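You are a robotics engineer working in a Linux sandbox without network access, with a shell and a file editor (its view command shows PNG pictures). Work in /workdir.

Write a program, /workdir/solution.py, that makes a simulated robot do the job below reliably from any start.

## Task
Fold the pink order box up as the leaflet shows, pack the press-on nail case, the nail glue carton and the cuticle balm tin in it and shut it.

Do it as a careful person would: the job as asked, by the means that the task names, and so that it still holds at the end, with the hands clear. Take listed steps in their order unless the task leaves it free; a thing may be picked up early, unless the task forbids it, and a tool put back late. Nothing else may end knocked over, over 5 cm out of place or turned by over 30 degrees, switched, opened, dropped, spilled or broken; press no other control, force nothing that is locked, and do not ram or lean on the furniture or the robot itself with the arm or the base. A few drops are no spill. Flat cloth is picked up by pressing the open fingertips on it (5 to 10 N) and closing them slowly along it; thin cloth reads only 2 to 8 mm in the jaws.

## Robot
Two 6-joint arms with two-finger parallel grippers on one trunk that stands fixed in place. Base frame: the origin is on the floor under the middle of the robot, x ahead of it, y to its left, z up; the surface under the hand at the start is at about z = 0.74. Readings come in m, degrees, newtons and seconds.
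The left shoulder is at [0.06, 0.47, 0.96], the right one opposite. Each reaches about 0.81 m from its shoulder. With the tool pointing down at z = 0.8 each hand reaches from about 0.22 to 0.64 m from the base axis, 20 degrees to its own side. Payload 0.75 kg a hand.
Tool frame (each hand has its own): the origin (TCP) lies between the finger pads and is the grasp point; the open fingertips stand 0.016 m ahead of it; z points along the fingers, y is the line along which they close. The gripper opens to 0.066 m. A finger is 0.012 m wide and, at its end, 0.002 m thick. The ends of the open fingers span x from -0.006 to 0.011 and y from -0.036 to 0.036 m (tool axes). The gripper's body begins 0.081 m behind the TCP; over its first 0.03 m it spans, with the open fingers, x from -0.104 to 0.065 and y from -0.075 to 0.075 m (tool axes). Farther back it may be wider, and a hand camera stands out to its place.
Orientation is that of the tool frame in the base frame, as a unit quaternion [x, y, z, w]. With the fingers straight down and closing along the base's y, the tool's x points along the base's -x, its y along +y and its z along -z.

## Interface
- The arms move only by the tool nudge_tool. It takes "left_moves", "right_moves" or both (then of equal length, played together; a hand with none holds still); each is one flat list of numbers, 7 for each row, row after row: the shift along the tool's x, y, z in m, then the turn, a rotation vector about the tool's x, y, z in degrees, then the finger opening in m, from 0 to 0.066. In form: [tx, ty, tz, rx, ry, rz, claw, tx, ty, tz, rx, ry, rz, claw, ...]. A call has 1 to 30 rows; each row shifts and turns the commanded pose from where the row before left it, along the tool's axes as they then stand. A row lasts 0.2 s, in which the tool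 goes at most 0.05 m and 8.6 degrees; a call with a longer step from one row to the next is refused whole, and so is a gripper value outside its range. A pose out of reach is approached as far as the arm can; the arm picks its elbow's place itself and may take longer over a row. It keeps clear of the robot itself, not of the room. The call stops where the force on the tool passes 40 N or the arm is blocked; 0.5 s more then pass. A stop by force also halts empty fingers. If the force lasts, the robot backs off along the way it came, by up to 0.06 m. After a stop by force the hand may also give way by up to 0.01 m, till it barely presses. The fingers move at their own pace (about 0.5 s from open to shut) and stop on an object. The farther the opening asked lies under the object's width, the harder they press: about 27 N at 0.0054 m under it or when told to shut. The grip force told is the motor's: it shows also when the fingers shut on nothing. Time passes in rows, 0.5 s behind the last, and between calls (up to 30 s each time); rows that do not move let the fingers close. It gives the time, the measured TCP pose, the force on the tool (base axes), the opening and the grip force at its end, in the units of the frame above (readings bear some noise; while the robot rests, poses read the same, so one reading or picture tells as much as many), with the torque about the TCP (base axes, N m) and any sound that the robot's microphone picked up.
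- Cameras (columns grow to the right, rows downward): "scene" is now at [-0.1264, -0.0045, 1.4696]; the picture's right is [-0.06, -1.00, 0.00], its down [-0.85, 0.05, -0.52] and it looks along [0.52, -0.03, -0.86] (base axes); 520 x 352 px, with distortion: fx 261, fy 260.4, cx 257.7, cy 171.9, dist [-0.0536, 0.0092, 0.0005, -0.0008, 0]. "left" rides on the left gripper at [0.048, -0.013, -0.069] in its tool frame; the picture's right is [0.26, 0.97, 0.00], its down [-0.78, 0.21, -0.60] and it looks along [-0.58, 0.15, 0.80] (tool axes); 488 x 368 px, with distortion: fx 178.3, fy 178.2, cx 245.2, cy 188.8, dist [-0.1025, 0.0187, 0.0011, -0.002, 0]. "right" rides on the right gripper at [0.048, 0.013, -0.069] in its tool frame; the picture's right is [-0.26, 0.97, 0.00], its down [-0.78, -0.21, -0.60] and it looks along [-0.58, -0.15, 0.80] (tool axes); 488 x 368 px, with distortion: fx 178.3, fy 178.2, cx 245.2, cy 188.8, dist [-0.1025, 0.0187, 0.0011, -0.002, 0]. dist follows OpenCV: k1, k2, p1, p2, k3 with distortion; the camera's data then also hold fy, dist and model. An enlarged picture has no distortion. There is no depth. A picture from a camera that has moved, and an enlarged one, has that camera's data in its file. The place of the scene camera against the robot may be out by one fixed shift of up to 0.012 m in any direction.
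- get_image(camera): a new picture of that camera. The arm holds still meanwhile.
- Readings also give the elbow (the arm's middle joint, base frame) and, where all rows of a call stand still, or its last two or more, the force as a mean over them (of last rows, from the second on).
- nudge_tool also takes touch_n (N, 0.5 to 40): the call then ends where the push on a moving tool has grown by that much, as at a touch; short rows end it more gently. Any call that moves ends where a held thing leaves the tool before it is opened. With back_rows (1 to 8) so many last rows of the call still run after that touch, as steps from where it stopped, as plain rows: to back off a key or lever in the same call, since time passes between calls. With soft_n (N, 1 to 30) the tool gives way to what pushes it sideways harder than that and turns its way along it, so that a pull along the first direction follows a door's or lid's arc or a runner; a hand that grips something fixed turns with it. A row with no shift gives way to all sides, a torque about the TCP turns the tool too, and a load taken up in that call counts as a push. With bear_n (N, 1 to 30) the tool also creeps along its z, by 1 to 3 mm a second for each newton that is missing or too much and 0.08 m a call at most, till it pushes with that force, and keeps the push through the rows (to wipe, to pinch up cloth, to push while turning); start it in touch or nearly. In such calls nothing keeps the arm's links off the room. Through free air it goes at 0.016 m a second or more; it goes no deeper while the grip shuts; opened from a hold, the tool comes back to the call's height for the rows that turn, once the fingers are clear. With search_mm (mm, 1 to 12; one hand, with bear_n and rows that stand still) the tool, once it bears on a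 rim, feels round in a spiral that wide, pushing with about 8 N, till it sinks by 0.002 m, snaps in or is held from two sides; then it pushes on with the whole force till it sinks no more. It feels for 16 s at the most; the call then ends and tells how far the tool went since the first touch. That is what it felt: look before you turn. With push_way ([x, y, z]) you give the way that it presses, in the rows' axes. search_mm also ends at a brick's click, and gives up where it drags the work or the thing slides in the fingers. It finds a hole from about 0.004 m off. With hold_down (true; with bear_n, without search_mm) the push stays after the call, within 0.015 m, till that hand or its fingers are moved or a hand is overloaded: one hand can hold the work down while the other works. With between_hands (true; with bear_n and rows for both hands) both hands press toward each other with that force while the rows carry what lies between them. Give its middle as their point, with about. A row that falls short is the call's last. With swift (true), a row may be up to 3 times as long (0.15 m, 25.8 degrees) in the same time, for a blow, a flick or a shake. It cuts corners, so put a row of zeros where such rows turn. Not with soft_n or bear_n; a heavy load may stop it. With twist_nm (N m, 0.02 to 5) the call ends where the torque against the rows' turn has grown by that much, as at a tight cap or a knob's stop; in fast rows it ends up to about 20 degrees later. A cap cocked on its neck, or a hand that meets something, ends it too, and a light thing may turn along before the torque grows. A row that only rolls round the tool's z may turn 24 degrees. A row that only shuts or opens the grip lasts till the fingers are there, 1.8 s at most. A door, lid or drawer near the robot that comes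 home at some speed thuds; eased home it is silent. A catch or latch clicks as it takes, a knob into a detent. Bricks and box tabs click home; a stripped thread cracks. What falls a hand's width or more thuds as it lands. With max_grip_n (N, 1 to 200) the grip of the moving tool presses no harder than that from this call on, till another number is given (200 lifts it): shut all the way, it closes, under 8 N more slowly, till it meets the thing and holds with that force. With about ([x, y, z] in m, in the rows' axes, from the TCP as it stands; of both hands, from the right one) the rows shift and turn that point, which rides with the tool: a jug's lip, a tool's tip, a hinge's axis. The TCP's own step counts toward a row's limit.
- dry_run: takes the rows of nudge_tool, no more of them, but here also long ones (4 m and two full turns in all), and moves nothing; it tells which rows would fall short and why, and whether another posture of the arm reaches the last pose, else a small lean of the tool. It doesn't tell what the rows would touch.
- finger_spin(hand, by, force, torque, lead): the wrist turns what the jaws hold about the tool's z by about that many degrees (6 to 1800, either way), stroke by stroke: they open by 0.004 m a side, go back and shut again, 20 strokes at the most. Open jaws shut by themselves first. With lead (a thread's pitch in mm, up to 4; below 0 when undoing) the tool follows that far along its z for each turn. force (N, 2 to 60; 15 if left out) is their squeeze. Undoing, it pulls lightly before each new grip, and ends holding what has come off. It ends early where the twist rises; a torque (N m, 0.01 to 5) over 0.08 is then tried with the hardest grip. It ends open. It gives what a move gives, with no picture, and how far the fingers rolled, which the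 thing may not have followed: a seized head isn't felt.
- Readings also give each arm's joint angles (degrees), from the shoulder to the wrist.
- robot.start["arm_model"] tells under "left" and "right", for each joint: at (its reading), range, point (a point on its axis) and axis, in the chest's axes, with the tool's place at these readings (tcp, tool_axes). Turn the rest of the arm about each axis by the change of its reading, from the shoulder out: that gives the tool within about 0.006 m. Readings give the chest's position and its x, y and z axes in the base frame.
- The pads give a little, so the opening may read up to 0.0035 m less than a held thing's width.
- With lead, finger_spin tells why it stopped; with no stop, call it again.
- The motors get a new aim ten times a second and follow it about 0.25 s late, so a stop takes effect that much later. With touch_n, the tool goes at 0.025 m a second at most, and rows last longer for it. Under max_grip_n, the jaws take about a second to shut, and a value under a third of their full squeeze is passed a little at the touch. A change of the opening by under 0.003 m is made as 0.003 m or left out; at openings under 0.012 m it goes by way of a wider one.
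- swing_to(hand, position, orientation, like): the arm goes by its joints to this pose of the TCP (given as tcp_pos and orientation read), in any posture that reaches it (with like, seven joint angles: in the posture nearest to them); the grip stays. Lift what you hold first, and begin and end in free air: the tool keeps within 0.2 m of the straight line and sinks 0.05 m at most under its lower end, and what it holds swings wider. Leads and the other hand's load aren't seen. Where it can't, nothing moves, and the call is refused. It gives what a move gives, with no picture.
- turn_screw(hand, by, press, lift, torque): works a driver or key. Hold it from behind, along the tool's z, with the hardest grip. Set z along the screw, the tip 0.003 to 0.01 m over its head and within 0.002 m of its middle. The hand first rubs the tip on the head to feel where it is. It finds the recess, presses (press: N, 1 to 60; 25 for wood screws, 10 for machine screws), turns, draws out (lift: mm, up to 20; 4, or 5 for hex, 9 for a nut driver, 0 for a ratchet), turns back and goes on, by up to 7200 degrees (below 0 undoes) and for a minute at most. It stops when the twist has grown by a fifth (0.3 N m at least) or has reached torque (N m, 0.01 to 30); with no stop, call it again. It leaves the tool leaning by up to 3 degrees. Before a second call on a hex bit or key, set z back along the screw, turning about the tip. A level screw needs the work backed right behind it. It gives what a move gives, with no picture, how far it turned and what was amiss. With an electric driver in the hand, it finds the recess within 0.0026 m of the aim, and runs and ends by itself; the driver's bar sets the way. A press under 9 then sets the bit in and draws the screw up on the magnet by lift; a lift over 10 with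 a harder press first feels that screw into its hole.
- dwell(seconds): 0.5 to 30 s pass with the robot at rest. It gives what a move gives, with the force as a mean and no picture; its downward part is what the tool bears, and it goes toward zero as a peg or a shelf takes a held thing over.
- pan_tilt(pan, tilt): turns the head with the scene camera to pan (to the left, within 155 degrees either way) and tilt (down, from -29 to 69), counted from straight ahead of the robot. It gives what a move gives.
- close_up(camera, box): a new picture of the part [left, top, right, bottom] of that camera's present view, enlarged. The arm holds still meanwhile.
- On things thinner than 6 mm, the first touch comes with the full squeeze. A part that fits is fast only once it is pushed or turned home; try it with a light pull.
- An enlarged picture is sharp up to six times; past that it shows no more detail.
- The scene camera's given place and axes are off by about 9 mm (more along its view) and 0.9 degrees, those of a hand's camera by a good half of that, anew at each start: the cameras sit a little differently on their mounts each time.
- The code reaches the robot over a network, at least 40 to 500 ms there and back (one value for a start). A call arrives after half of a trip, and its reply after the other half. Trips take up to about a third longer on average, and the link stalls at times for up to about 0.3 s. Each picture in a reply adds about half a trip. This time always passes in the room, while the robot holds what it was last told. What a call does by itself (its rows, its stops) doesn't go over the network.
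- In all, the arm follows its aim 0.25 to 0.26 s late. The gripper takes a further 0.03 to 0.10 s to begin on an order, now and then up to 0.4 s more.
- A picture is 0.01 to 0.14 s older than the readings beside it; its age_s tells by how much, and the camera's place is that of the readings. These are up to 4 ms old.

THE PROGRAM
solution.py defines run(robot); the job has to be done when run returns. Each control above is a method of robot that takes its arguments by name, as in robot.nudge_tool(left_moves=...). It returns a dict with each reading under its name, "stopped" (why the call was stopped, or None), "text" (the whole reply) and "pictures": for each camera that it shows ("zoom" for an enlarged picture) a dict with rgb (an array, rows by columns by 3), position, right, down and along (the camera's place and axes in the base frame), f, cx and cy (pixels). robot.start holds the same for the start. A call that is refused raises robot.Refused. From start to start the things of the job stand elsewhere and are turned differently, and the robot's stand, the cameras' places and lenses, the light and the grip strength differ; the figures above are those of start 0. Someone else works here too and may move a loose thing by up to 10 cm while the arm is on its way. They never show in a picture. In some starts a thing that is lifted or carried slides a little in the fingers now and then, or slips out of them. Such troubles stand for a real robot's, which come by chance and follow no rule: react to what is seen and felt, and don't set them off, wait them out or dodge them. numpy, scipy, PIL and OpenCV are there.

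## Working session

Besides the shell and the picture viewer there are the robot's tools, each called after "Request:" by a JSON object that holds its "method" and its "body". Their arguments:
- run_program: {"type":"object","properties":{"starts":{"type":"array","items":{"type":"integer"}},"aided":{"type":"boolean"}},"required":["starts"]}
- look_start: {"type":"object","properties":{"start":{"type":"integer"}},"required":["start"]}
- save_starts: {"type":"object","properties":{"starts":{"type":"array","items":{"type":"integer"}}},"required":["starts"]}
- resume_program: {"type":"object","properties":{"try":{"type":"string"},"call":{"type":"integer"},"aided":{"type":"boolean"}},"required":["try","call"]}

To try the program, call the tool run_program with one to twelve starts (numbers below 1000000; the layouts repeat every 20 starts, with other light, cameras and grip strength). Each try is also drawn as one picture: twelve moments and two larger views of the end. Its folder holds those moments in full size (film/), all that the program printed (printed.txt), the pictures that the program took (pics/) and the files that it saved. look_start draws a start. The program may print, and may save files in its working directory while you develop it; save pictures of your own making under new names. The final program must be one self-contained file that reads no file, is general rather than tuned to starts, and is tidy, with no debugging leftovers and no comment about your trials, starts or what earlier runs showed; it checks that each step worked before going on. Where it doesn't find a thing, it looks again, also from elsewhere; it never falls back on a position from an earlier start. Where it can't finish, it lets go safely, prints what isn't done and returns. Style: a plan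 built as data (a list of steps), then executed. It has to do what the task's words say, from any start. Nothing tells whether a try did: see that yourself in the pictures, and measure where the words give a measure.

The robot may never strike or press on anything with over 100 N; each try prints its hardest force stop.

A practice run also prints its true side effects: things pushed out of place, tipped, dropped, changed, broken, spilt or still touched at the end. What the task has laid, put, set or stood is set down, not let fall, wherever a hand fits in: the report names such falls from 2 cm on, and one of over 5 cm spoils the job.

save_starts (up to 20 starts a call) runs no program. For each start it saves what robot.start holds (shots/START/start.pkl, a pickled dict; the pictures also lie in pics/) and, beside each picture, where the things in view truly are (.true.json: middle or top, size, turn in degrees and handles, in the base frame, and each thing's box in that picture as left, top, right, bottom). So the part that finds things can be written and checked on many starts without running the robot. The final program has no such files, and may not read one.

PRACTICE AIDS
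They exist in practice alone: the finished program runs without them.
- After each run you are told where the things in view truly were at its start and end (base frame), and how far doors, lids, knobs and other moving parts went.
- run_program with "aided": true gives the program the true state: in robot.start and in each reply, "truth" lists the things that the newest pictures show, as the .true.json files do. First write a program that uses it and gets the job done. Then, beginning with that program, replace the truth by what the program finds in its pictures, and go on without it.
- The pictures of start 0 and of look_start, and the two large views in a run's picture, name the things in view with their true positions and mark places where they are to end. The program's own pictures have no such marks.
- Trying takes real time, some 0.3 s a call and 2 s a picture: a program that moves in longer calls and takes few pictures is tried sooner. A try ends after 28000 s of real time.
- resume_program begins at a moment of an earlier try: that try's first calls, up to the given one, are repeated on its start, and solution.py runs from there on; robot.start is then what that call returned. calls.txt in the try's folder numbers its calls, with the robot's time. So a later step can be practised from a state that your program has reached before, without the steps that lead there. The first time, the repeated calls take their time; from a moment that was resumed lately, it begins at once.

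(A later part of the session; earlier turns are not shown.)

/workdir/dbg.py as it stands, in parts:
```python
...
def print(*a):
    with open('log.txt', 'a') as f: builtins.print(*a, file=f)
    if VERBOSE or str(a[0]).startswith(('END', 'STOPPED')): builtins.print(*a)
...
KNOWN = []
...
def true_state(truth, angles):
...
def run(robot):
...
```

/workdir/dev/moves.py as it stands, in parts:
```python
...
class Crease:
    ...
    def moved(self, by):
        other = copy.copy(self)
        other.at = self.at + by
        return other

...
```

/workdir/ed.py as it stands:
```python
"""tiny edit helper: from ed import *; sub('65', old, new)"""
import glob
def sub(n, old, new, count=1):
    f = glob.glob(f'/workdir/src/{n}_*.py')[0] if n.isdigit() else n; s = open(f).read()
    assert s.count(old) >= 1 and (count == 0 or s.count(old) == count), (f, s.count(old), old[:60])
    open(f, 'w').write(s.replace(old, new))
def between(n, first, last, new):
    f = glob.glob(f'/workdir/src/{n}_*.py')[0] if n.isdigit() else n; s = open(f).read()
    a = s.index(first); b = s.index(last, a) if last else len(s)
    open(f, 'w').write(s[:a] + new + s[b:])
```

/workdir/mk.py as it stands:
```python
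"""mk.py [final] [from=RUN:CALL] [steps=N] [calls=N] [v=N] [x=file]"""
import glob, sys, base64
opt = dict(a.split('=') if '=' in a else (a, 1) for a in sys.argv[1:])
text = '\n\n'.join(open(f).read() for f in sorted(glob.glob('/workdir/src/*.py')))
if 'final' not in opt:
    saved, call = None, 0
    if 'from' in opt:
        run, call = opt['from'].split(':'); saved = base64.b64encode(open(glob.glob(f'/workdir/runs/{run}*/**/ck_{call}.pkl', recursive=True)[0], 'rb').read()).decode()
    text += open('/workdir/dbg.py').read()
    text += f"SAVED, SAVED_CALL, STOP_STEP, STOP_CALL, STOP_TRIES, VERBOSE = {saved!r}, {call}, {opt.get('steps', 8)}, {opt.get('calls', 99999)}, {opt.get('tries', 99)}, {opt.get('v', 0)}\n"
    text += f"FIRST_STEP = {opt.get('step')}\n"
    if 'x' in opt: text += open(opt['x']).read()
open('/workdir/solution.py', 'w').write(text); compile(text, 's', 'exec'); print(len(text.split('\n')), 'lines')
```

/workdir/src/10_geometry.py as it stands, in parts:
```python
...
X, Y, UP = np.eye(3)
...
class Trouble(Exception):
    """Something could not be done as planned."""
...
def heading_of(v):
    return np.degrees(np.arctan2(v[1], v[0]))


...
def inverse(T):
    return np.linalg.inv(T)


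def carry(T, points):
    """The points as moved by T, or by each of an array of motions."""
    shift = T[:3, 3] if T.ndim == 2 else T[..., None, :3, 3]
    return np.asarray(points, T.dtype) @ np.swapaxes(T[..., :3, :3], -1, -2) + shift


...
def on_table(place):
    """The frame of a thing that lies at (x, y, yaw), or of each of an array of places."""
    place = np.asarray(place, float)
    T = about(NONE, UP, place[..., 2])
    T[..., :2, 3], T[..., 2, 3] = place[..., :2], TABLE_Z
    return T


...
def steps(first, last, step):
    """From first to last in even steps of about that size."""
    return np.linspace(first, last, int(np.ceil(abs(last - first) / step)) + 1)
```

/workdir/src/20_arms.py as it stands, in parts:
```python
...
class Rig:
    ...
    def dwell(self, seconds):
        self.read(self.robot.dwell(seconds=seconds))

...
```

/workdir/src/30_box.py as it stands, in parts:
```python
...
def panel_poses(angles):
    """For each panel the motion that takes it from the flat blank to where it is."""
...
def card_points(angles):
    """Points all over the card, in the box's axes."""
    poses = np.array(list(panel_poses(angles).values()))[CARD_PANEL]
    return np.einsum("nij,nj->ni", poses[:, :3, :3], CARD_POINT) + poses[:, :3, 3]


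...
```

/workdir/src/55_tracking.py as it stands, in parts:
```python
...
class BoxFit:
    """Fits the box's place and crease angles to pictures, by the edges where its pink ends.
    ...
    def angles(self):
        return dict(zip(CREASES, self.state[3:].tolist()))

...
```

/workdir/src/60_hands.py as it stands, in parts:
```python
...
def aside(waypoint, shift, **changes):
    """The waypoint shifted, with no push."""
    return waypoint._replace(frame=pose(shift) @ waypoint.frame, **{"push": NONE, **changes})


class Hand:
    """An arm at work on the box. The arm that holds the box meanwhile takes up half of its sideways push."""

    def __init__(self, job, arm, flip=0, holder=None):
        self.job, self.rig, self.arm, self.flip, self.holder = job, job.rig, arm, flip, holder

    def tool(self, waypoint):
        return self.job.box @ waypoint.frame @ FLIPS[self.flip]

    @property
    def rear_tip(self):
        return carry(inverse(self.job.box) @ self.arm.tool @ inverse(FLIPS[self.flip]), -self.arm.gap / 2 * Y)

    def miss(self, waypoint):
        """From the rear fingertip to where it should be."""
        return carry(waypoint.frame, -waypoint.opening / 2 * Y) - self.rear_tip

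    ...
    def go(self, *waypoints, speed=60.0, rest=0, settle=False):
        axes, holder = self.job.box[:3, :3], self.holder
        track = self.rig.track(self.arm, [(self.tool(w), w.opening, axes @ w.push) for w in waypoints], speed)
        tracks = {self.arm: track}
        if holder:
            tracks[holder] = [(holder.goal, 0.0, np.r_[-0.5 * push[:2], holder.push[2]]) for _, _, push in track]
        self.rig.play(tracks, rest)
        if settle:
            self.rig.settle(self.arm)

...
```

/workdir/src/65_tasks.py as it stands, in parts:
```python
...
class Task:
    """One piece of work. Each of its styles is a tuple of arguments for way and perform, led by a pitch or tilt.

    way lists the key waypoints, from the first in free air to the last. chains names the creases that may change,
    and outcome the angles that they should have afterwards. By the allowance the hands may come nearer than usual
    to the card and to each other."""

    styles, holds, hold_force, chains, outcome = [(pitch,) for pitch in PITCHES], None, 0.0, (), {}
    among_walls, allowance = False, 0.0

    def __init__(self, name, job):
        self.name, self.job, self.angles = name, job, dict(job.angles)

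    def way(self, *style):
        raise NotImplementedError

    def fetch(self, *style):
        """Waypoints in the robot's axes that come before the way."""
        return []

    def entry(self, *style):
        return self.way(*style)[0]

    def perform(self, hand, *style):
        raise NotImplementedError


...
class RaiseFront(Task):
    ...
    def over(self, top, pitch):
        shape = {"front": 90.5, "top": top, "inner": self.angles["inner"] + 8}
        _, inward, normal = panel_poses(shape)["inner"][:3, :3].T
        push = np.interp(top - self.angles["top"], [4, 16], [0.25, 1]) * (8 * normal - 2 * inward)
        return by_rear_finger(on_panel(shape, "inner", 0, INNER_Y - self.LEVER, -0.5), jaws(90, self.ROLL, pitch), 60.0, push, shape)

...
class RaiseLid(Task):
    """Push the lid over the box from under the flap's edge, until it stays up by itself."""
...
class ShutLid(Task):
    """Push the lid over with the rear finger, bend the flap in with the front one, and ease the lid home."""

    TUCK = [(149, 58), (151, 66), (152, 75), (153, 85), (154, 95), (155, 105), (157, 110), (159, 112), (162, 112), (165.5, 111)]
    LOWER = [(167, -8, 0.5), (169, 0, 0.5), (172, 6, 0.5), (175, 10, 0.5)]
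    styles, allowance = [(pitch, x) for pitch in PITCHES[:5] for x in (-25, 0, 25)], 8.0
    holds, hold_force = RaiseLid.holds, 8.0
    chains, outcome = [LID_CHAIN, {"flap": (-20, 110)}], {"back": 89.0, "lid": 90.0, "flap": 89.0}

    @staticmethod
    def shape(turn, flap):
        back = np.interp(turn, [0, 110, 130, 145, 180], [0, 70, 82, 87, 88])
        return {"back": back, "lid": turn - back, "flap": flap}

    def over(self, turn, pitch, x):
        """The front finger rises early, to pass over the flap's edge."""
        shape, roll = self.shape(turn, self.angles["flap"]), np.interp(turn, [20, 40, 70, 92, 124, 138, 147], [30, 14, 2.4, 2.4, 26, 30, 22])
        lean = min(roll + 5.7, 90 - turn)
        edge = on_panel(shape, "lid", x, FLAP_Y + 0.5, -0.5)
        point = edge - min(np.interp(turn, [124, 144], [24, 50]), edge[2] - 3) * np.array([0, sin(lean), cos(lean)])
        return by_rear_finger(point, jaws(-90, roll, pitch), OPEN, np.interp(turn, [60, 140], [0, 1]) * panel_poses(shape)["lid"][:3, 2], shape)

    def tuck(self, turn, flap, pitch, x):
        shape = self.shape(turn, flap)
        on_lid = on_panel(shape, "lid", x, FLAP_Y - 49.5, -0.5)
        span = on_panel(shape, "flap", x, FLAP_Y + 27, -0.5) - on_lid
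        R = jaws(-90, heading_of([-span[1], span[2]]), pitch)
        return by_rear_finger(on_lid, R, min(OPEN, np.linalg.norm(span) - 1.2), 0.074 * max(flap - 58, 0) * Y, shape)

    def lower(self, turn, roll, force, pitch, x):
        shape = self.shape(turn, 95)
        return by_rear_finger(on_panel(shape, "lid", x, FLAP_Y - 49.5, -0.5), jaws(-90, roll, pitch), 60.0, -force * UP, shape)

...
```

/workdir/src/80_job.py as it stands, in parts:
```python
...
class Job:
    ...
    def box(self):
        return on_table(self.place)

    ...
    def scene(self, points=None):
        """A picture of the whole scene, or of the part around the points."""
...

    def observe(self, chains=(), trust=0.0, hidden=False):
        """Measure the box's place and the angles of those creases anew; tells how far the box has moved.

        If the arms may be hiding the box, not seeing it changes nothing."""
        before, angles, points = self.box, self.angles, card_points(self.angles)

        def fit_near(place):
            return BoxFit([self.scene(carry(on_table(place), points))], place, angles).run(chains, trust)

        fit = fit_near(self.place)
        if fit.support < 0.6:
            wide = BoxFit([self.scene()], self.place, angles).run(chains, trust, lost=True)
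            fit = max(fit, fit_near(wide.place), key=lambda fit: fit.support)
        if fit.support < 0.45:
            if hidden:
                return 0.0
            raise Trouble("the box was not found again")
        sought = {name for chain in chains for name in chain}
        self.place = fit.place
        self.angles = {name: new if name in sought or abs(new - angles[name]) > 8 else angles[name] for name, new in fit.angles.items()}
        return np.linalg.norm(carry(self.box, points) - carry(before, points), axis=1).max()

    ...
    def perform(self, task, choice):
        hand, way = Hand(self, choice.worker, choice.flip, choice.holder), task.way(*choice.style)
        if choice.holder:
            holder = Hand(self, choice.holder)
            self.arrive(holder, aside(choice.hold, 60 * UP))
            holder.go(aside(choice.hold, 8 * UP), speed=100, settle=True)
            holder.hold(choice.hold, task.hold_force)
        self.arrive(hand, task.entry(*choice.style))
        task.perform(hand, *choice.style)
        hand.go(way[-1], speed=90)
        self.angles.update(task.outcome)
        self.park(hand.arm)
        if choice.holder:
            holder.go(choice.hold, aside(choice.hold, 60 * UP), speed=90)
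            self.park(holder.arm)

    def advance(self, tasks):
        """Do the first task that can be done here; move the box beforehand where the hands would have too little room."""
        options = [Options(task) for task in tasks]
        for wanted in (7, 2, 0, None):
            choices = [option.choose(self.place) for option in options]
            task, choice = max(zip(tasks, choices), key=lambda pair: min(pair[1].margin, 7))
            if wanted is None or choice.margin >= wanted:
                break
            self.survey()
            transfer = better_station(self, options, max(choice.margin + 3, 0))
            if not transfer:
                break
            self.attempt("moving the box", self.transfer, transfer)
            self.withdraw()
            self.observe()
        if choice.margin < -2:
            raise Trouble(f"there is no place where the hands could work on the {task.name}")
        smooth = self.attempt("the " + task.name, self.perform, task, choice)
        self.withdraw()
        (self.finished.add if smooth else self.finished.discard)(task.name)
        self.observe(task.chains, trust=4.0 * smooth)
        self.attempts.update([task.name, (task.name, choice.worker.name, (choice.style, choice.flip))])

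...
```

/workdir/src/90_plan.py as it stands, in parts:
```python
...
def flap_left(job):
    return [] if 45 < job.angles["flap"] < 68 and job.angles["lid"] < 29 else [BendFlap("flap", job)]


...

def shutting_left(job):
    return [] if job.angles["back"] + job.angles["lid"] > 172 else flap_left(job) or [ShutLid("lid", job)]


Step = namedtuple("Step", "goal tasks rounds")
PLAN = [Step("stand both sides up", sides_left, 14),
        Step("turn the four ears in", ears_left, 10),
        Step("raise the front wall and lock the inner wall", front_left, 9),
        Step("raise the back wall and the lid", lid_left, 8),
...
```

Request:
{"method": "resume_program", "body": {"try": "095_start59", "call": 682, "aided": true}}

```text
start 59: the program ran to its end; ended at 1962 s after 155 calls; force stops 0; side effects: none; picture: runs/105_start59/film.png
truly, at the start (base frame, m): pink order box middle [0.359, 0.096, 0.741], turned -107.0 degrees; press-on nail case middle [0.453, 0.309, 0.756], turned -89.0 degrees; pink order box inside top [0.361, 0.095, 0.743], turned -107.0 degrees; nail glue carton middle [0.373, 0.308, 0.756], turned -89.0 degrees; cuticle balm tin middle [0.298, 0.307, 0.756], turned -89.0 degrees; pink order box right front ear middle [0.241, 0.021, 0.741], turned to -0.0 degrees (shut 90.0, open 0.0); pink order box right side middle [0.329, -0.005, 0.741], turned to -0.0 degrees (shut 90.0, open 0.0); pink order box front wall middle [0.273, 0.121, 0.741], turned to -0.0 degrees (shut 90.0, open 0.0); pink order box wall top middle [0.247, 0.129, 0.741], turned to -0.0 degrees (shut 90.0, open 0.0); pink order box inner wall middle [0.221, 0.137, 0.741], turned to 0.0 degrees (shut 90.0, open 0.0); pink order box right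 back ear middle [0.415, -0.03, 0.741], turned to 0.0 degrees (shut 90.0, open 0.0); pink order box back wall middle [0.446, 0.07, 0.741], turned to -0.0 degrees (shut 90.0, open 0.0); pink order box left front ear middle [0.3, 0.223, 0.741], turned to -0.0 degrees (shut 90.0, open 0.0); pink order box left side middle [0.389, 0.196, 0.741], turned to -0.0 degrees (shut 90.0, open 0.0); pink order box right lid wing middle [0.503, -0.046, 0.741], turned to 0.0 degrees (shut 90.0, open 0.0); pink order box left back ear middle [0.475, 0.171, 0.741], turned to 0.0 degrees (shut 90.0, open 0.0)
truly, at the end (base frame, m): pink order box middle [0.302, -0.028, 0.741], turned -173.0 degrees; press-on nail case middle [0.335, -0.027, 0.751], turned -82.0 degrees; pink order box inside top [0.302, -0.03, 0.743], turned -173.0 degrees; nail glue carton middle [0.274, -0.052, 0.751], turned 9.0 degrees; cuticle balm tin middle [0.27, -0.008, 0.752], turned -172.0 degrees; order board middle [0.374, 0.308, 0.744], turned -89.0 degrees; towel middle [0.533, 0.594, 0.762], its own corners [[0.627, 0.651, 0.744], [0.539, 0.599, 0.743], [0.374, 0.561, 0.763], [0.589, 0.666, 0.758]], 30% lying open; pink order box right back ear middle [0.255, -0.098, 0.764], turned to 89.4 degrees (shut 90.0, open 0.0); pink order box back wall middle [0.31, -0.096, 0.765], turned to 86.6 degrees (shut 90.0, open 0.0); pink order box left back ear middle [0.364, -0.084, 0.765], turned to 89.4 degrees (shut 90.0, open 0.0); pink order box lid middle [0.303, -0.036, 0.796], turned to 85.9 degrees (shut 90.0, open 0.0); pink order box wall top middle [0.294, 0.035, 0.789], turned to 86.0 degrees (shut 90.0, open 0.0); pink order box right lid wing middle [0.225, -0.041, 0.779], turned to 88.8 degrees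 (shut 90.0, open 0.0); pink order box lid flap middle [0.295, 0.026, 0.786], turned to 91.3 degrees (shut 90.0, open 0.0); pink order box front wall middle [0.294, 0.038, 0.765], turned to 89.4 degrees (shut 90.0, open 0.0); pink order box left front ear middle [0.346, 0.041, 0.765], turned to 89.6 degrees (shut 90.0, open 0.0)
truly, parts that move: pink order box right front ear turns from 90 (shut) to 0 (open) degrees: -0 at the start, -60.6 to 156.1 on the way, 89.6 at the end; pink order box right side turns from 90 (shut) to 0 (open) degrees: -0 at the start, -0 to 155.1 on the way, 91 at the end; pink order box front wall turns from 90 (shut) to 0 (open) degrees: -0 at the start, -0.5 to 91.3 on the way, 89.4 at the end; pink order box wall top turns from 90 (shut) to 0 (open) degrees: -0 at the start, -0.2 to 97.7 on the way, 86 at the end; pink order box inner wall turns from 90 (shut) to 0 (open) degrees: 0 at the start, 0 to 109 on the way, 93.2 at the end; pink order box right back ear turns from 90 (shut) to 0 (open) degrees: 0 at the start, -60.5 to 157.4 on the way, 89.4 at the end; pink order box back wall turns from 90 (shut) to 0 (open) degrees: -0 at the start, -2.9 to 86.6 on the way, 86.6 at the end; pink order box left front ear turns from 90 (shut) to 0 (open) degrees: -0 at the start, -52.2 to 156.5 on the way, 89.6 at the end
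STOPPED there is no place where the hands could work on the flap step 7 call 837
```

```bash
cd /workdir && cut -c1-200 runs/105_start59/log.txt
```

```text
@683 t0 press-on nail case: L(12, 0, 180)0 m16 cpu 0
@713 t1727 move R [ 301.  -89. -166.] > [ 301.  -57. -168.] > [ 301.  -25. -170.] cpu 2
@713 t1764 nail glue carton: L(0, 0, 0)1 m22 cpu 3
  ngc [277. -47.   8.] in box [28.  19.7] fl 3.0 sc 0.63 err [ 5.1 -0.5] yaw -4 z 11
@763 t1816 cuticle balm tin: L(12, 0, 0)0 m14 cpu 0
  ngc [279. -46.   8.] in box [26.1 19. ] fl 3.0 sc 0.63 err [ 7.1 -0.5] yaw -4 z 11
@795 t1869 lid: R(-16, 25)1 m12 hold [-31. -59.  52.] lean 45 cpu 0
Trouble with the lid: it jams.
  see 836 [0.51, 0.37, 0.35] mv 10 err [-2.7 -2.9  0.2] back 82/87 lid 63/86 flap 50/91
STOPPED there is no place where the hands could work on the flap step 7 call 837
```

View /workdir/runs/105_start59/film.png

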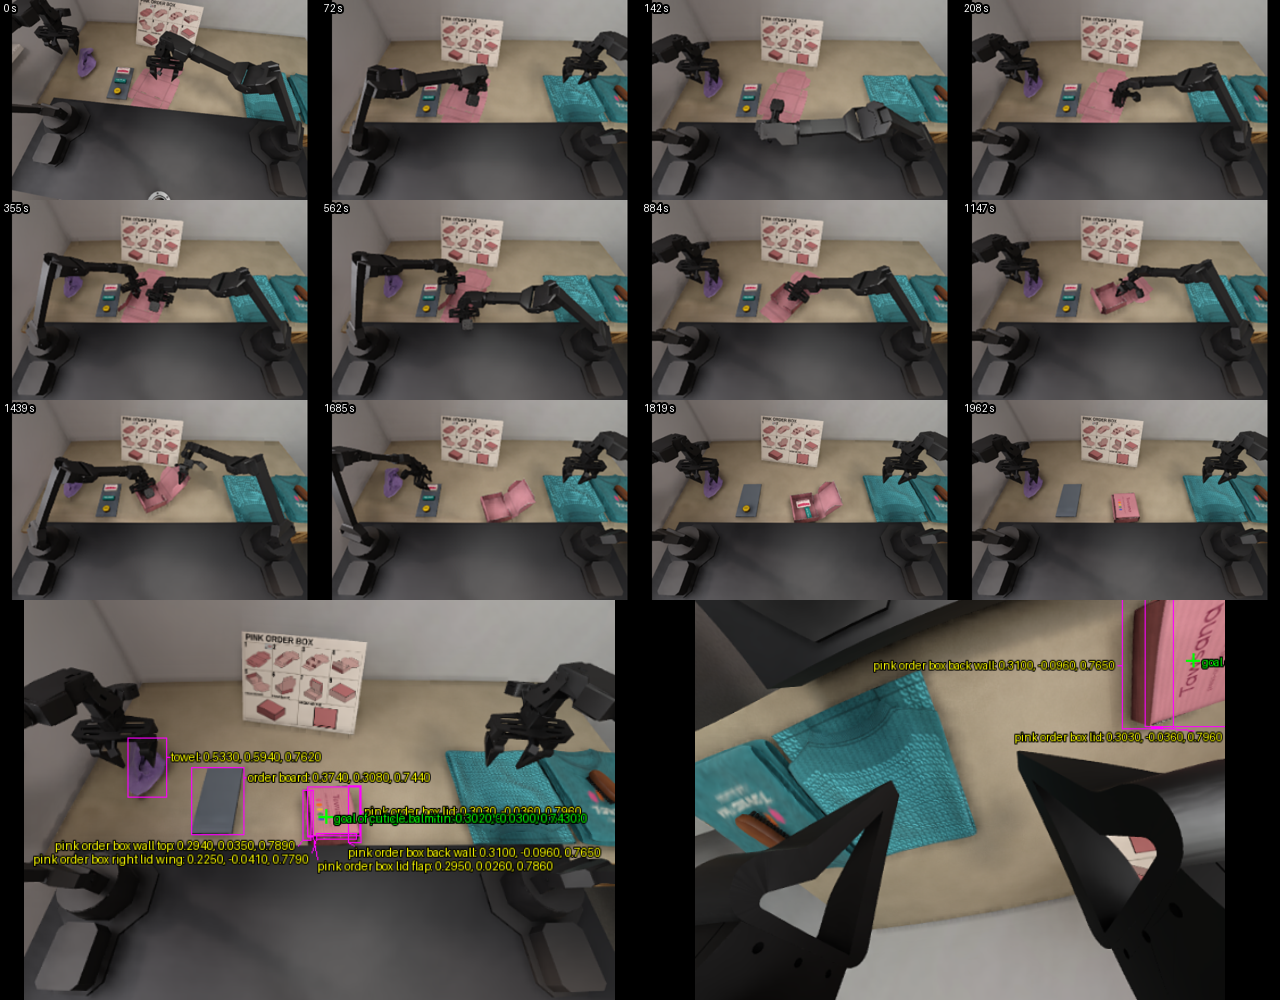

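```bash
cd /workdir && tail -48 runs/105_start59/calls.txt | cut -c1-150; cat src/55_tracking.py
```

```text
790 1869.6 s close_up
791 1870.5 s close_up
792 1871.0 s close_up
793 1871.5 s close_up
794 1871.8 s get_image
795 1872.2 s close_up
796 1879.5 s nudge_tool
797 1879.7 s close_up
798 1881.6 s nudge_tool
799 1882.8 s nudge_tool
800 1883.9 s nudge_tool
801 1885.0 s nudge_tool
802 1886.1 s nudge_tool
803 1888.0 s nudge_tool
804 1895.1 s nudge_tool
805 1897.2 s nudge_tool
806 1897.4 s close_up
807 1899.9 s nudge_tool
808 1901.0 s nudge_tool
809 1903.4 s nudge_tool
810 1905.5 s nudge_tool
811 1907.6 s nudge_tool
812 1909.6 s nudge_tool
813 1911.1 s nudge_tool
814 1912.6 s nudge_tool
815 1914.2 s nudge_tool
816 1915.9 s nudge_tool
817 1917.0 s nudge_tool
818 1918.6 s nudge_tool
819 1919.9 s nudge_tool
820 1921.3 s nudge_tool
821 1922.6 s nudge_tool
822 1924.1 s nudge_tool
823 1925.2 s nudge_tool
824 1926.5 s nudge_tool
825 1928.2 s nudge_tool
826 1930.2 s nudge_tool
827 1936.9 s nudge_tool
828 1939.2 s nudge_tool
829 1940.2 s swing_to
830 1942.3 s nudge_tool
831 1944.3 s nudge_tool
832 1951.0 s nudge_tool
833 1952.0 s swing_to
834 1952.2 s close_up
835 1954.2 s get_image
836 1958.3 s close_up
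837 1961.3 s get_image
# ---------------------------------------------------------------- following the box as it is folded

Edges = namedtuple("Edges", "point across half band backed usable")


def edges_of(names):
    return np.flatnonzero(np.isin(EDGE_PANEL, [list(PANELS).index(name) for name in names]))


class BoxFit:
    """Fits the box's place and crease angles to pictures, by the edges where its pink ends.

    A state is (x, y, yaw) followed by the angles of CREASES. Cut edges show as bands that are not pink."""

    def __init__(self, pictures, place, angles):
        self.pictures, self.layers = pictures, {}
        self.state = np.r_[place, [angles[name] for name in CREASES]]
        self.spread, self.support = np.full(len(self.state), np.inf), 0.0

    @property
    def place(self):
        return self.state[:3].copy()

    @property
    def angles(self):
        return dict(zip(CREASES, self.state[3:].tolist()))

    def pinkness(self, picture, scale):
        if (picture, scale) not in self.layers:
            zoom = picture.pixels_per_mm(on_table(self.place)[:3, 3])
            pink = np.maximum(cv2.GaussianBlur(picture.magenta, (0, 0), 0.5 * scale * zoom), -25)
            level = cv2.GaussianBlur(cv2.dilate(pink, np.ones((int(12 * zoom) | 1,) * 2)), (0, 0), 4 * zoom)
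            self.layers[picture, scale] = pink / np.maximum(level, 40)
        return self.layers[picture, scale]

    @staticmethod
    def poses(states):
        poses = panel_poses(dict(zip(CREASES, states.T[3:])))
        frame = on_table(states[:, :3])
        return np.stack([frame @ T for T in poses.values()], 1)

    @staticmethod
    def placed(poses, which, vectors, shift=1):
        own = poses[:, EDGE_PANEL[which]]
        return np.einsum("hnij,nj->hni", own[..., :3, :3], vectors[which]) + shift * own[..., :3, 3]

    def edges(self, picture, states, which):
        """How the chosen edge points would look in each of the states."""
        eye, poses = picture.camera[:3, 3], self.poses(states)
        point, out = self.placed(poses, which, EDGE_POINT), self.placed(poses, which, EDGE_OUT, 0)
        normal, ray = poses[..., :3, 2][:, EDGE_PANEL[which]], unit(point - eye)
        across = unit(np.cross(np.cross(normal, out), ray))
        across *= np.where(dot(across, out) < 0, -1, 1)[..., None]
        half = CARD / 2 * np.abs(dot(normal, across))
        band = EDGE_CUT[which] & (dot(out, ray) < 0)
        back, number = inverse(poses).astype(np.float32), np.arange(len(PANELS))[:, None]
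        start = carry(back, [eye])

        def crossings(offset):
            """How far behind the edge a ray that passes it by that much meets each of the other panels."""
            way = carry(back, (point + offset[..., None] * across)[:, None]) - start
            t = (CARD / 2 - start[..., 2]) / np.where(np.abs(way[..., 2]) < 1e-3, 1e-3, way[..., 2])
            hit = (panel_at(start + t[..., None] * way) == number) & (number != EDGE_PANEL[which]) & (t > 0)
            return np.where(hit, (t - 1) * np.linalg.norm(point - eye, axis=-1)[:, None], np.inf).min(1)

        outside, inside = crossings(half + 2.5), crossings(-half - 2.5)
        backed = outside < np.inf
        usable = (outside > 6) & (inside > -1) & (~backed | band & (half > 0.6)) & picture.shows(point)
        return Edges(point, across, half, band, backed, usable)

    def contrast(self, picture, edges, scale, shift=0.0):
        """How well the picture shows each edge, if it lies that much farther out."""
        layer, gap = self.pinkness(picture, scale), 0.4 + 0.8 * scale

        def at(offset):
            return picture.at_points(layer, edges.point + (offset + shift)[..., None] * edges.across)

        end = np.where(edges.band, -edges.half, edges.half)
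        inside, outside = at(end - gap), at(np.where(edges.backed, edges.half, end) + gap)
        ridge = np.minimum(inside, outside) - at(0 * end)
        return np.clip(np.where(edges.backed, (1 + scale) * ridge, inside - outside), -0.2, 1.0) * edges.usable

    def score(self, states, which, scale):
        seen = [(picture, self.edges(picture, states, which)) for picture in self.pictures]
        shifts = np.array([-0.8, 0.8])[:, None, None] * scale
        return sum((self.contrast(picture, edges, scale, shifts).max(0) - 0.3 * edges.usable).sum(1) for picture, edges in seen)

    def merit(self, state, scale=1.0):
        """The score of all edges, where those that are seen on top of each other count only once."""
        total = 0.0
        for picture in self.pictures:
            edges = self.edges(picture, state[None], edges_of(PANELS))
            gains = self.contrast(picture, edges, scale, np.array([-0.8, 0.8])[:, None, None] * scale).max(0)[edges.usable] - 0.3
            seen = picture.project(edges.point[edges.usable])[0] / picture.pixels_per_mm(on_table(state[:3])[:3, 3])
            total += np.sum(gains / np.maximum(1 - np.linalg.norm(seen[:, None] - seen, axis=-1) / 6, 0).sum(1))
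        return total

    def search(self, changes, which, scale):
        """Take the best of the changes to the state, as told first by the chosen edges and then by all."""
        states = self.state + changes
        rough = [self.score(part, which[::1 + len(which) // 160], scale) for part in np.array_split(states, 1 + len(states) // 200)]
        self.state = max(states[np.argsort(np.concatenate(rough))[-60:]], key=lambda state: self.merit(state, scale))

    def search_place(self, reach, turn, step, which):
        shifts = grid(steps(-reach, reach, step), steps(-reach, reach, step), steps(-turn, turn, 0.45 * step))
        self.search(np.pad(shifts, ((0, 0), (0, len(CREASES)))), which, max(1.0, 0.6 * step))

    def search_angles(self, ranges, step):
        """Try the angles of a chain of creases over their ranges, all combined."""
        columns = [3 + CREASES.index(name) for name in ranges]
        values = grid(*(steps(low, high, step) for low, high in ranges.values()))
        changes = np.zeros((len(values), len(self.state)))
        changes[:, columns] = values - self.state[columns]
        self.search(changes, edges_of(carried_by(next(iter(ranges)))), max(1.0, 0.5 * step))

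    def refine(self, expected, doubt, every, reaches):
        """Least squares on the offsets of the nearest edges, with the expected state as a prior."""
        for reach in reaches:
            points = self.placed(self.poses(self.state + np.vstack([0 * doubt, 0.1 * np.eye(len(doubt))])), every, EDGE_POINT)
            slopes, offsets, usable = [], [], 0
            for picture in self.pictures:
                edges = self.edges(picture, self.state[None], every)
                score = self.contrast(picture, edges, 1.0, np.arange(-reach - 0.5, reach + 0.6, 0.5)[:, None]).T
                offset, height = best_peak(score)
                found = height > 0.25
                slopes.append(dot(points[1:] - points[0], edges.across).T[found] / 0.1)
                offsets.append(0.5 * offset[found])
                usable += edges.usable.sum()
            J, r, change = np.vstack(slopes), np.concatenate(offsets), np.zeros(len(doubt))
            for _ in range(4):
                weight = 1 / (1 + ((r - J @ change) / (0.4 * reach)) ** 2)
                known = J.T @ (J * weight[:, None]) + np.diag(doubt ** -2.0)
                change = np.linalg.solve(known, J.T @ (r * weight) + (expected - self.state) / doubt ** 2)
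            self.state = self.state + change
        self.spread, self.support = np.sqrt(np.diag(inverse(known))), np.sum(weight > 0.4) / max(usable, 60)

    def run(self, chains=(), trust=0.0, lost=False):
        """chains: for each chain of creases that may have changed, {crease: (lowest, highest angle)}.

        The angles are sought both near the expected ones and over their whole ranges; the better fit is kept,
        with the trust counting for the first."""
        doubt = np.r_[100, 100, 50, np.full(len(CREASES), 1.5)]
        still = edges_of(set(PANELS) - {name for chain in chains for name in carried_by(next(iter(chain)))})
        if lost:
            self.search_place(140, 45, 14, still)
        self.search_place(20, 9, 5, still)
        self.refine(self.state, doubt, still, (5, 3))
        expected, angles, fits = self.state, self.angles, []
        doubt[[3 + CREASES.index(name) for chain in chains for name in chain]] = 20.0
        for span in (12, 360) if chains else (0,):
            self.state = expected
            for chain in chains:
                ranges = {name: np.clip(angles[name] + np.array([-span, span]), *limits) for name, limits in chain.items()}
                cells = np.prod([np.ptp(limits) for limits in ranges.values()])
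                self.search_angles(ranges, max(2.0, (cells / 700) ** (1 / len(chain))))
            self.refine(expected, doubt, edges_of(PANELS), (4, 3, 2, 1.5))
            fits.append((self.merit(self.state) + trust * (span < 360), self.state, self.spread, self.support))
        _, self.state, self.spread, self.support = max(fits, key=lambda fit: fit[0])
        return self
```

```bash
cd /workdir && cat > x8.py <<'E'
_go = Hand.go
def slow(h, *ws, **k):
    _go(h, *ws, **k)
    if h.holder:
        r = h.job.robot; r.truth = {}; r.get_image(camera=h.arm.name); w = ws[-1]
        place, a = true_state(r.truth, h.job.angles)
        E = inverse(h.job.box) @ h.job.D @ on_table(place) if place is not None else np.eye(4)
        print(r.n, 'want %.0f %.0f %.0f' % tuple(w.angles.get(n, 0) for n in ('back', 'lid', 'flap')), 'is', ' '.join('%.0f' % a[n] if n in KNOWN else '?' for n in ('back', 'lid', 'flap')), 'p', w.push[1:], 'miss', h.miss(w), 'G %.1f H %.0f' % (h.arm.squeeze, h.holder.load), 'box', np.r_[E[:2, 3], heading_of(E[:, 0])])
Hand.go = slow
E
python3 mk.py from=105_start59:795 calls=796 x=x8.py
```

```text
2364 lines
```

Request:
{"method": "resume_program", "body": {"try": "105_start59", "call": 795, "aided": true}}

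```text
start 59: the program ran to its end; ended at 1964 s after 58 calls; force stops 0; side effects: none; picture: runs/106_start59/film.png
truly, at the start (base frame, m): pink order box middle [0.359, 0.096, 0.741], turned -107.0 degrees; press-on nail case middle [0.453, 0.309, 0.756], turned -89.0 degrees; pink order box inside top [0.361, 0.095, 0.743], turned -107.0 degrees; nail glue carton middle [0.373, 0.308, 0.756], turned -89.0 degrees; cuticle balm tin middle [0.298, 0.307, 0.756], turned -89.0 degrees; pink order box right front ear middle [0.241, 0.021, 0.741], turned to -0.0 degrees (shut 90.0, open 0.0); pink order box right side middle [0.329, -0.005, 0.741], turned to -0.0 degrees (shut 90.0, open 0.0); pink order box front wall middle [0.273, 0.121, 0.741], turned to -0.0 degrees (shut 90.0, open 0.0); pink order box wall top middle [0.247, 0.129, 0.741], turned to -0.0 degrees (shut 90.0, open 0.0); pink order box inner wall middle [0.221, 0.137, 0.741], turned to 0.0 degrees (shut 90.0, open 0.0); pink order box right back ear middle [0.415, -0.03, 0.741], turned to 0.0 degrees (shut 90.0, open 0.0); pink order box back wall middle [0.446, 0.07, 0.741], turned to -0.0 degrees (shut 90.0, open 0.0); pink order box left front ear middle [0.3, 0.223, 0.741], turned to -0.0 degrees (shut 90.0, open 0.0); pink order box left side middle [0.389, 0.196, 0.741], turned to -0.0 degrees (shut 90.0, open 0.0); pink order box right lid wing middle [0.503, -0.046, 0.741], turned to 0.0 degrees (shut 90.0, open 0.0); pink order box left back ear middle [0.475, 0.171, 0.741], turned to 0.0 degrees (shut 90.0, open 0.0)
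truly, at the end (base frame, m): pink order box middle [0.299, -0.025, 0.741], turned -172.0 degrees; press-on nail case middle [0.332, -0.022, 0.751], turned -81.0 degrees; pink order box inside top [0.3, -0.027, 0.743], turned -172.0 degrees; nail glue carton middle [0.273, -0.048, 0.751], turned 10.0 degrees; cuticle balm tin middle [0.268, -0.006, 0.752], turned -170.0 degrees; order board middle [0.374, 0.308, 0.744], turned -89.0 degrees; towel middle [0.533, 0.594, 0.762], its own corners [[0.627, 0.651, 0.744], [0.539, 0.599, 0.743], [0.374, 0.561, 0.763], [0.589, 0.666, 0.758]], 30% lying open; pink order box back wall middle [0.309, -0.093, 0.765], turned to 86.2 degrees (shut 90.0, open 0.0); pink order box lid middle [0.301, -0.034, 0.801], turned to 82.1 degrees (shut 90.0, open 0.0); pink order box wall top middle [0.29, 0.038, 0.789], turned to 86.5 degrees (shut 90.0, open 0.0); pink order box lid flap middle [0.292, 0.028, 0.795], turned to 92.4 degrees (shut 90.0, open 0.0); pink order box right lid wing middle [0.223, -0.039, 0.784], turned to 88.5 degrees (shut 90.0, open 0.0); pink order box front wall middle [0.29, 0.041, 0.765], turned to 89.4 degrees (shut 90.0, open 0.0); pink order box inner wall middle [0.291, 0.034, 0.766], turned to 92.6 degrees (shut 90.0, open 0.0); pink order box right side middle [0.219, -0.037, 0.765], turned to 91.0 degrees (shut 90.0, open 0.0); pink order box right front ear middle [0.239, 0.03, 0.765], turned to 89.6 degrees (shut 90.0, open 0.0)
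truly, parts that move: pink order box right front ear turns from 90 (shut) to 0 (open) degrees: -0 at the start, -0 to 90 on the way, 89.6 at the end; pink order box right side turns from 90 (shut) to 0 (open) degrees: -0 at the start, -0 to 91 on the way, 91 at the end; pink order box front wall turns from 90 (shut) to 0 (open) degrees: -0 at the start, -0 to 90.5 on the way, 89.4 at the end; pink order box wall top turns from 90 (shut) to 0 (open) degrees: -0 at the start, -0 to 86.5 on the way, 86.5 at the end; pink order box inner wall turns from 90 (shut) to 0 (open) degrees: 0 at the start, 0 to 93.3 on the way, 92.6 at the end; pink order box right back ear turns from 90 (shut) to 0 (open) degrees: 0 at the start, 0 to 90.9 on the way, 89.4 at the end; pink order box back wall turns from 90 (shut) to 0 (open) degrees: -0 at the start, -0 to 90.5 on the way, 86.2 at the end; pink order box left front ear turns from 90 (shut) to 0 (open) degrees: -0 at the start, -0 to 90 on the way, 90 at the end
STOPPED the box was not found again step 7 call 853
```

```bash
cd /workdir && cut -c1-200 runs/106_start59/log.txt
```

```text
@795 t0 lid: R(-16, 25)1 m12 hold [-31. -59.  52.] lean 45 cpu 0
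809 want 0 0 0 is 39 14 57 p [0. 0.] miss [0.4 0.4 0. ] G 0.1 H 11 box [ 1.5 -0.6 -0.1]
811 want 39 22 57 is 43 17 57 p [-0.  0.] miss [-0.2  0.3  0.3] G 0.2 H 12 box [ 1.5 -0.6 -0.1]
813 want 46 26 57 is 51 20 57 p [-0.2  0. ] miss [-0.3  0.4  0.4] G 0.3 H 12 box [ 1.6 -0.5 -0.2]
815 want 54 31 57 is 60 23 57 p [-0.3  0. ] miss [-0.5 -0.3  1.3] G 0.3 H 12 box [ 1.5 -0.6 -0.2]
817 want 61 35 57 is 68 26 57 p [-0.5 -0. ] miss [-1.6 -0.2  3. ] G 0.5 H 12 box [ 1.5 -0.5 -0.2]
819 want 69 39 57 is ? 29 57 p [-0.6 -0.2] miss [-1.5 -1.   3.1] G 1.0 H 11 box [  1.4 -22.   -0.2]
821 want 76 44 57 is ? 30 57 p [-0.6 -0.4] miss [-1.9 -1.1  2. ] G 0.3 H 12 box [  1.3 -27.8  -0.3]
823 want 82 49 57 is ? 38 56 p [-0.7 -0.6] miss [-1.9 -0.5  0.1] G 0.0 H 11 box [  1.2 -29.8  -0.3]
825 want 86 57 57 is 90 52 56 p [-0.6 -0.8] miss [-1.8  0.9 -0.5] G 0.0 H 12 box [ 1.4 -0.4 -0.4]
827 want 87 60 57 is 90 57 56 p [-0.5 -0.8] miss [-1.9  1.9  0.1] G 0.0 H 11 box [ 1.5 -0.4 -0.4]
829 want 87 64 66 is 88 62 64 p [0.6 0. ] miss [-0.8  1.8 -3.7] G 0.9 H 13 box [ 1.4 -0.3 -0.3]
831 want 87 66 85 is 84 69 79 p [2. 0.] miss [-0.6 -0.1 -1.5] G 0.7 H 12 box [ 1.4 -0.4 -0.3]
833 want 87 68 105 is 85 73 102 p [3.5 0. ] miss [-0.1 -0.7 -0.3] G 1.2 H 13 box [ 1.4 -0.3 -0.3]
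835 want 87 72 112 is 85 77 111 p [4. 0.] miss [-0.3 -2.2  0.1] G 1.7 H 13 box [1.  0.5 0.1]
837 want 88 78 111 is 86 83 112 p [3.9 0. ] miss [-0.3 -1.2  2.2] G 1.5 H 12 box [1.  0.6 0. ]
839 want 88 78 111 is 86 83 93 p [-0. -1.] miss [-0.9  0.6  2.3] G 0.4 H 14 box [1.  0.5 0. ]
841 want 88 79 95 is 87 87 91 p [-0.  -0.5] miss [-0.3 -4.8  8.7] G 0.0 H 13 box [0.9 0.4 0.1]
Trouble with the lid: it jams.
  SEE failed 853 [np.float64(0.31), np.float64(0.44), np.float64(0.16)]
STOPPED the box was not found again step 7 call 853
```

```bash
cd /workdir && python3 - <<'E'
from ed import *
between('65','''    @staticmethod
    def ease(hand''',None,'''    @staticmethod
    def ease(hand, waypoints, each):
        for first in range(0, len(waypoints), each):
            *_, last = part = waypoints[first:first + each]
            hand.go(*part, speed=40, rest=1)
            if hand.miss(last) @ panel_poses(last.angles)["lid"][:3, 2] > 9:
                raise Trouble("it jams")

    def press_home(self, hand, turn, *style):
        for force in steps(-0.5, 7, 0.75):
            home = self.lower(turn, 10, force, *style)
            self.ease(hand, [home], 1)
            if hand.miss(home)[2] > -0.8:
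                break
        hand.rig.dwell(30)

    def perform(self, hand, *style):
        first = min(self.angles["back"] + self.angles["lid"], 120)
        hand.go(self.way(*style)[1], settle=True)
        self.ease(hand, [self.over(turn, *style) for turn in steps(first, 147, 4)], 3)
        tucks = [self.tuck(*row, *style) for row in self.TUCK]
        self.ease(hand, tucks, 2)
        hand.go(aside(tucks[-1], -3 * Y, opening=tucks[-1].opening + 6, push=-UP), speed=30)
        self.ease(hand, [self.lower(*row, *style) for row in self.LOWER], 1)
        self.press_home(hand, 179, *style)


class PressLid(ShutLid):
    """Press down a lid that stands ajar with its flap inside."""

    holds = None

    def way(self, *style):
        end = self.lower(180, 10, 0, *style)
        return [aside(end, 70 * UP, angles={}), end, aside(end, 45 * UP)]

    def perform(self, hand, *style):
        first = self.angles["back"] + self.angles["lid"]
        hand.go(self.lower(first - 8, 10, 0, *style), settle=True)
        self.ease(hand, [self.lower(turn, 10, 0.5, *style) for turn in steps(first - 4, 176, 4)], 1)
        self.press_home(hand, 180 + min(self.job.attempts[self.name], 2), *style)
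''')
between('90','def shutting_left','Step =','''def shutting_left(job):
    turn = job.angles["back"] + job.angles["lid"]
    if turn > 160:
        return [] if turn > 176 or (turn > 172 and job.attempts["lid ajar"] > 2) else [PressLid("lid ajar", job)]
    return flap_left(job) or [ShutLid("lid", job)]


''')
between('80','    def observe(','        if fit.support < 0.45','''    def observe(self, chains=(), trust=0.0, hidden=False, otherwise=None):
        """Measure the box's place and the angles of those creases anew; tells how far the box has moved.

        otherwise is a second guess at the angles. If the arms may be hiding the box, not seeing it changes nothing."""
        before, angles, points = self.box, self.angles, card_points(self.angles)

        def fit_near(place, guess):
            return BoxFit([self.scene(carry(on_table(place), np.vstack([points, card_points(guess)])))], place, guess).run(chains, trust)

        def best(*fits):
            return max(fits, key=lambda fit: fit.support)

        fit = fit_near(self.place, angles)
        if fit.support < 0.6 and otherwise:
            fit = best(fit, fit_near(self.place, otherwise))
        if fit.support < 0.6:
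            wide = BoxFit([self.scene()], self.place, angles).run(chains, trust, lost=True)
            fit = best(fit, fit_near(wide.place, angles))
''')
sub('80','self.observe(task.chains, trust=4.0 * smooth)','self.observe(task.chains, 4.0 * smooth, otherwise=task.angles if smooth else {**task.angles, **task.outcome})')
E
python3 mk.py from=105_start59:795 tries=3 x=x8.py
```

```text
2392 lines
```

Request:
{"method": "resume_program", "body": {"try": "105_start59", "call": 795, "aided": true}}

```text
start 59: the program ran to its end; ended at 1990 s after 64 calls; force stops 0; side effects: none; picture: runs/107_start59/film.png
truly, at the start (base frame, m): pink order box middle [0.359, 0.096, 0.741], turned -107.0 degrees; press-on nail case middle [0.453, 0.309, 0.756], turned -89.0 degrees; pink order box inside top [0.361, 0.095, 0.743], turned -107.0 degrees; nail glue carton middle [0.373, 0.308, 0.756], turned -89.0 degrees; cuticle balm tin middle [0.298, 0.307, 0.756], turned -89.0 degrees; pink order box right front ear middle [0.241, 0.021, 0.741], turned to -0.0 degrees (shut 90.0, open 0.0); pink order box right side middle [0.329, -0.005, 0.741], turned to -0.0 degrees (shut 90.0, open 0.0); pink order box front wall middle [0.273, 0.121, 0.741], turned to -0.0 degrees (shut 90.0, open 0.0); pink order box wall top middle [0.247, 0.129, 0.741], turned to -0.0 degrees (shut 90.0, open 0.0); pink order box inner wall middle [0.221, 0.137, 0.741], turned to 0.0 degrees (shut 90.0, open 0.0); pink order box right back ear middle [0.415, -0.03, 0.741], turned to 0.0 degrees (shut 90.0, open 0.0); pink order box back wall middle [0.446, 0.07, 0.741], turned to -0.0 degrees (shut 90.0, open 0.0); pink order box left front ear middle [0.3,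 0.223, 0.741], turned to -0.0 degrees (shut 90.0, open 0.0); pink order box left side middle [0.389, 0.196, 0.741], turned to -0.0 degrees (shut 90.0, open 0.0); pink order box right lid wing middle [0.503, -0.046, 0.741], turned to 0.0 degrees (shut 90.0, open 0.0); pink order box left back ear middle [0.475, 0.171, 0.741], turned to 0.0 degrees (shut 90.0, open 0.0)
truly, at the end (base frame, m): pink order box middle [0.298, -0.03, 0.741], turned -177.0 degrees; pink order box inside top [0.298, -0.032, 0.743], turned -177.0 degrees; order board middle [0.374, 0.308, 0.744], turned -89.0 degrees; towel middle [0.533, 0.594, 0.762], its own corners [[0.627, 0.651, 0.744], [0.539, 0.599, 0.743], [0.374, 0.561, 0.763], [0.589, 0.666, 0.758]], 30% lying open; pink order box back wall middle [0.302, -0.098, 0.765], turned to 87.5 degrees (shut 90.0, open 0.0); pink order box lid middle [0.299, -0.037, 0.786], turned to 95.1 degrees (shut 90.0, open 0.0); pink order box wall top middle [0.295, 0.033, 0.789], turned to 86.0 degrees (shut 90.0, open 0.0); pink order box front wall middle [0.295, 0.037, 0.765], turned to 89.4 degrees (shut 90.0, open 0.0); pink order box right lid wing middle [0.221, -0.039, 0.768], turned to 89.1 degrees (shut 90.0, open 0.0); pink order box inner wall middle [0.295, 0.03, 0.766], turned to 93.2 degrees (shut 90.0, open 0.0); pink order box right side middle [0.217, -0.034, 0.765], turned to 91.0 degrees (shut 90.0, open 0.0); pink order box lid flap middle [0.295, 0.025, 0.764], turned to 84.5 degrees (shut 90.0, open 0.0)
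truly, parts that move: pink order box right front ear turns from 90 (shut) to 0 (open) degrees: -0 at the start, -0 to 90 on the way, 90 at the end; pink order box right side turns from 90 (shut) to 0 (open) degrees: -0 at the start, -0 to 91 on the way, 91 at the end; pink order box front wall turns from 90 (shut) to 0 (open) degrees: -0 at the start, -0 to 90.6 on the way, 89.4 at the end; pink order box wall top turns from 90 (shut) to 0 (open) degrees: -0 at the start, -0 to 86 on the way, 86 at the end; pink order box inner wall turns from 90 (shut) to 0 (open) degrees: 0 at the start, 0 to 93.3 on the way, 93.2 at the end; pink order box right back ear turns from 90 (shut) to 0 (open) degrees: 0 at the start, 0 to 90.9 on the way, 89.5 at the end; pink order box back wall turns from 90 (shut) to 0 (open) degrees: -0 at the start, -0 to 90.5 on the way, 87.5 at the end; pink order box left front ear turns from 90 (shut) to 0 (open) degrees: -0 at the start, -0 to 90 on the way, 90 at the end
END 859 pics 25 t 1990.0
```

```bash
cd /workdir && cut -c1-200 runs/107_start59/log.txt | tail -n +14
```

```text
833 want 87 68 105 is 85 73 102 p [3.5 0. ] miss [-0.2 -1.4  0.1] G 1.8 H 13 box [ 1.3 -0.3 -0.3]
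835 want 87 72 112 is 86 78 94 p [4. 0.] miss [ 2.5 -6.5  2.9] G 2.7 H 3 box [-2.8 13.3  1.5]
837 want 88 78 111 is 86 84 92 p [3.9 0. ] miss [ 3.6 -6.   3.7] G 1.3 H 2 box [-3.6 14.1  1.1]
839 want 88 78 111 is 86 83 92 p [-0. -1.] miss [ 3.4 -3.   2.3] G 0.1 H 2 box [ 0.7  5.2 -3.2]
841 want 88 79 95 is 86 85 92 p [-0.  -0.5] miss [ 1.8 -4.   5.5] G 1.0 H 3 box [ 4.4  2.4 -7.2]
843 want 88 81 95 is 87 87 91 p [-0.  -0.5] miss [ 1.7 -3.9  6.2] G 0.7 H 3 box [ 4.4  2.4 -7.3]
845 want 88 84 95 is 87 89 90 p [-0.  -0.5] miss [ 1.2 -3.3  5.2] G 0.4 H 2 box [ 4.4  2.4 -7.2]
847 want 88 87 95 is 87 93 86 p [-0.  -0.5] miss [ 0.7 -2.5  6.3] G 0.8 H 2 box [ 4.4  2.4 -7.3]
849 want 88 91 95 is 87 94 86 p [0.  0.5] miss [ 1.  -0.4  2.5] G 0.3 H 1 box [ 4.3  2.4 -7.3]
852 want 88 92 95 is 88 95 84 p [0. 0.] miss [-1.6 -2.   6.9] G 0.0 H 1 box [ 4.8  3.1 -7.2]
  see 859 [0.73] mv 19 back 89/88 lid 90/95 flap 89 inner 87/93
END 859 pics 25 t 1990.0
```

```bash
cd /workdir && python3 - <<'E'
from ed import *
sub('60','''    """An arm at work on the box. The arm that holds the box meanwhile takes up half of its sideways push."""

    def __init__(self, job, arm, flip=0, holder=None):
        self.job, self.rig, self.arm, self.flip, self.holder = job, job.rig, arm, flip, holder
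''','''    """An arm at work on the box. The arm that holds the box meanwhile takes up a share of its sideways push."""

    def __init__(self, job, arm, flip=0, holder=None, share=0.0):
        self.job, self.rig, self.arm, self.flip, self.holder, self.share = job, job.rig, arm, flip, holder, share
''')
sub('60','np.r_[-0.5 * push[:2], holder.push[2]]','np.r_[-self.share * push[:2], holder.push[2]]')
sub('80','Hand(self, choice.worker, choice.flip, choice.holder)','Hand(self, choice.worker, choice.flip, choice.holder, task.hold_share)')
sub('65','among_walls, allowance = False, 0.0','among_walls, allowance, hold_share = False, 0.0, 0.5')
sub('65','holds, hold_force = RaiseLid.holds, 8.0','holds, hold_force, hold_share = RaiseLid.holds, 13.0, 0.1')
E
python3 mk.py tries=8
```

```text
2383 lines
```

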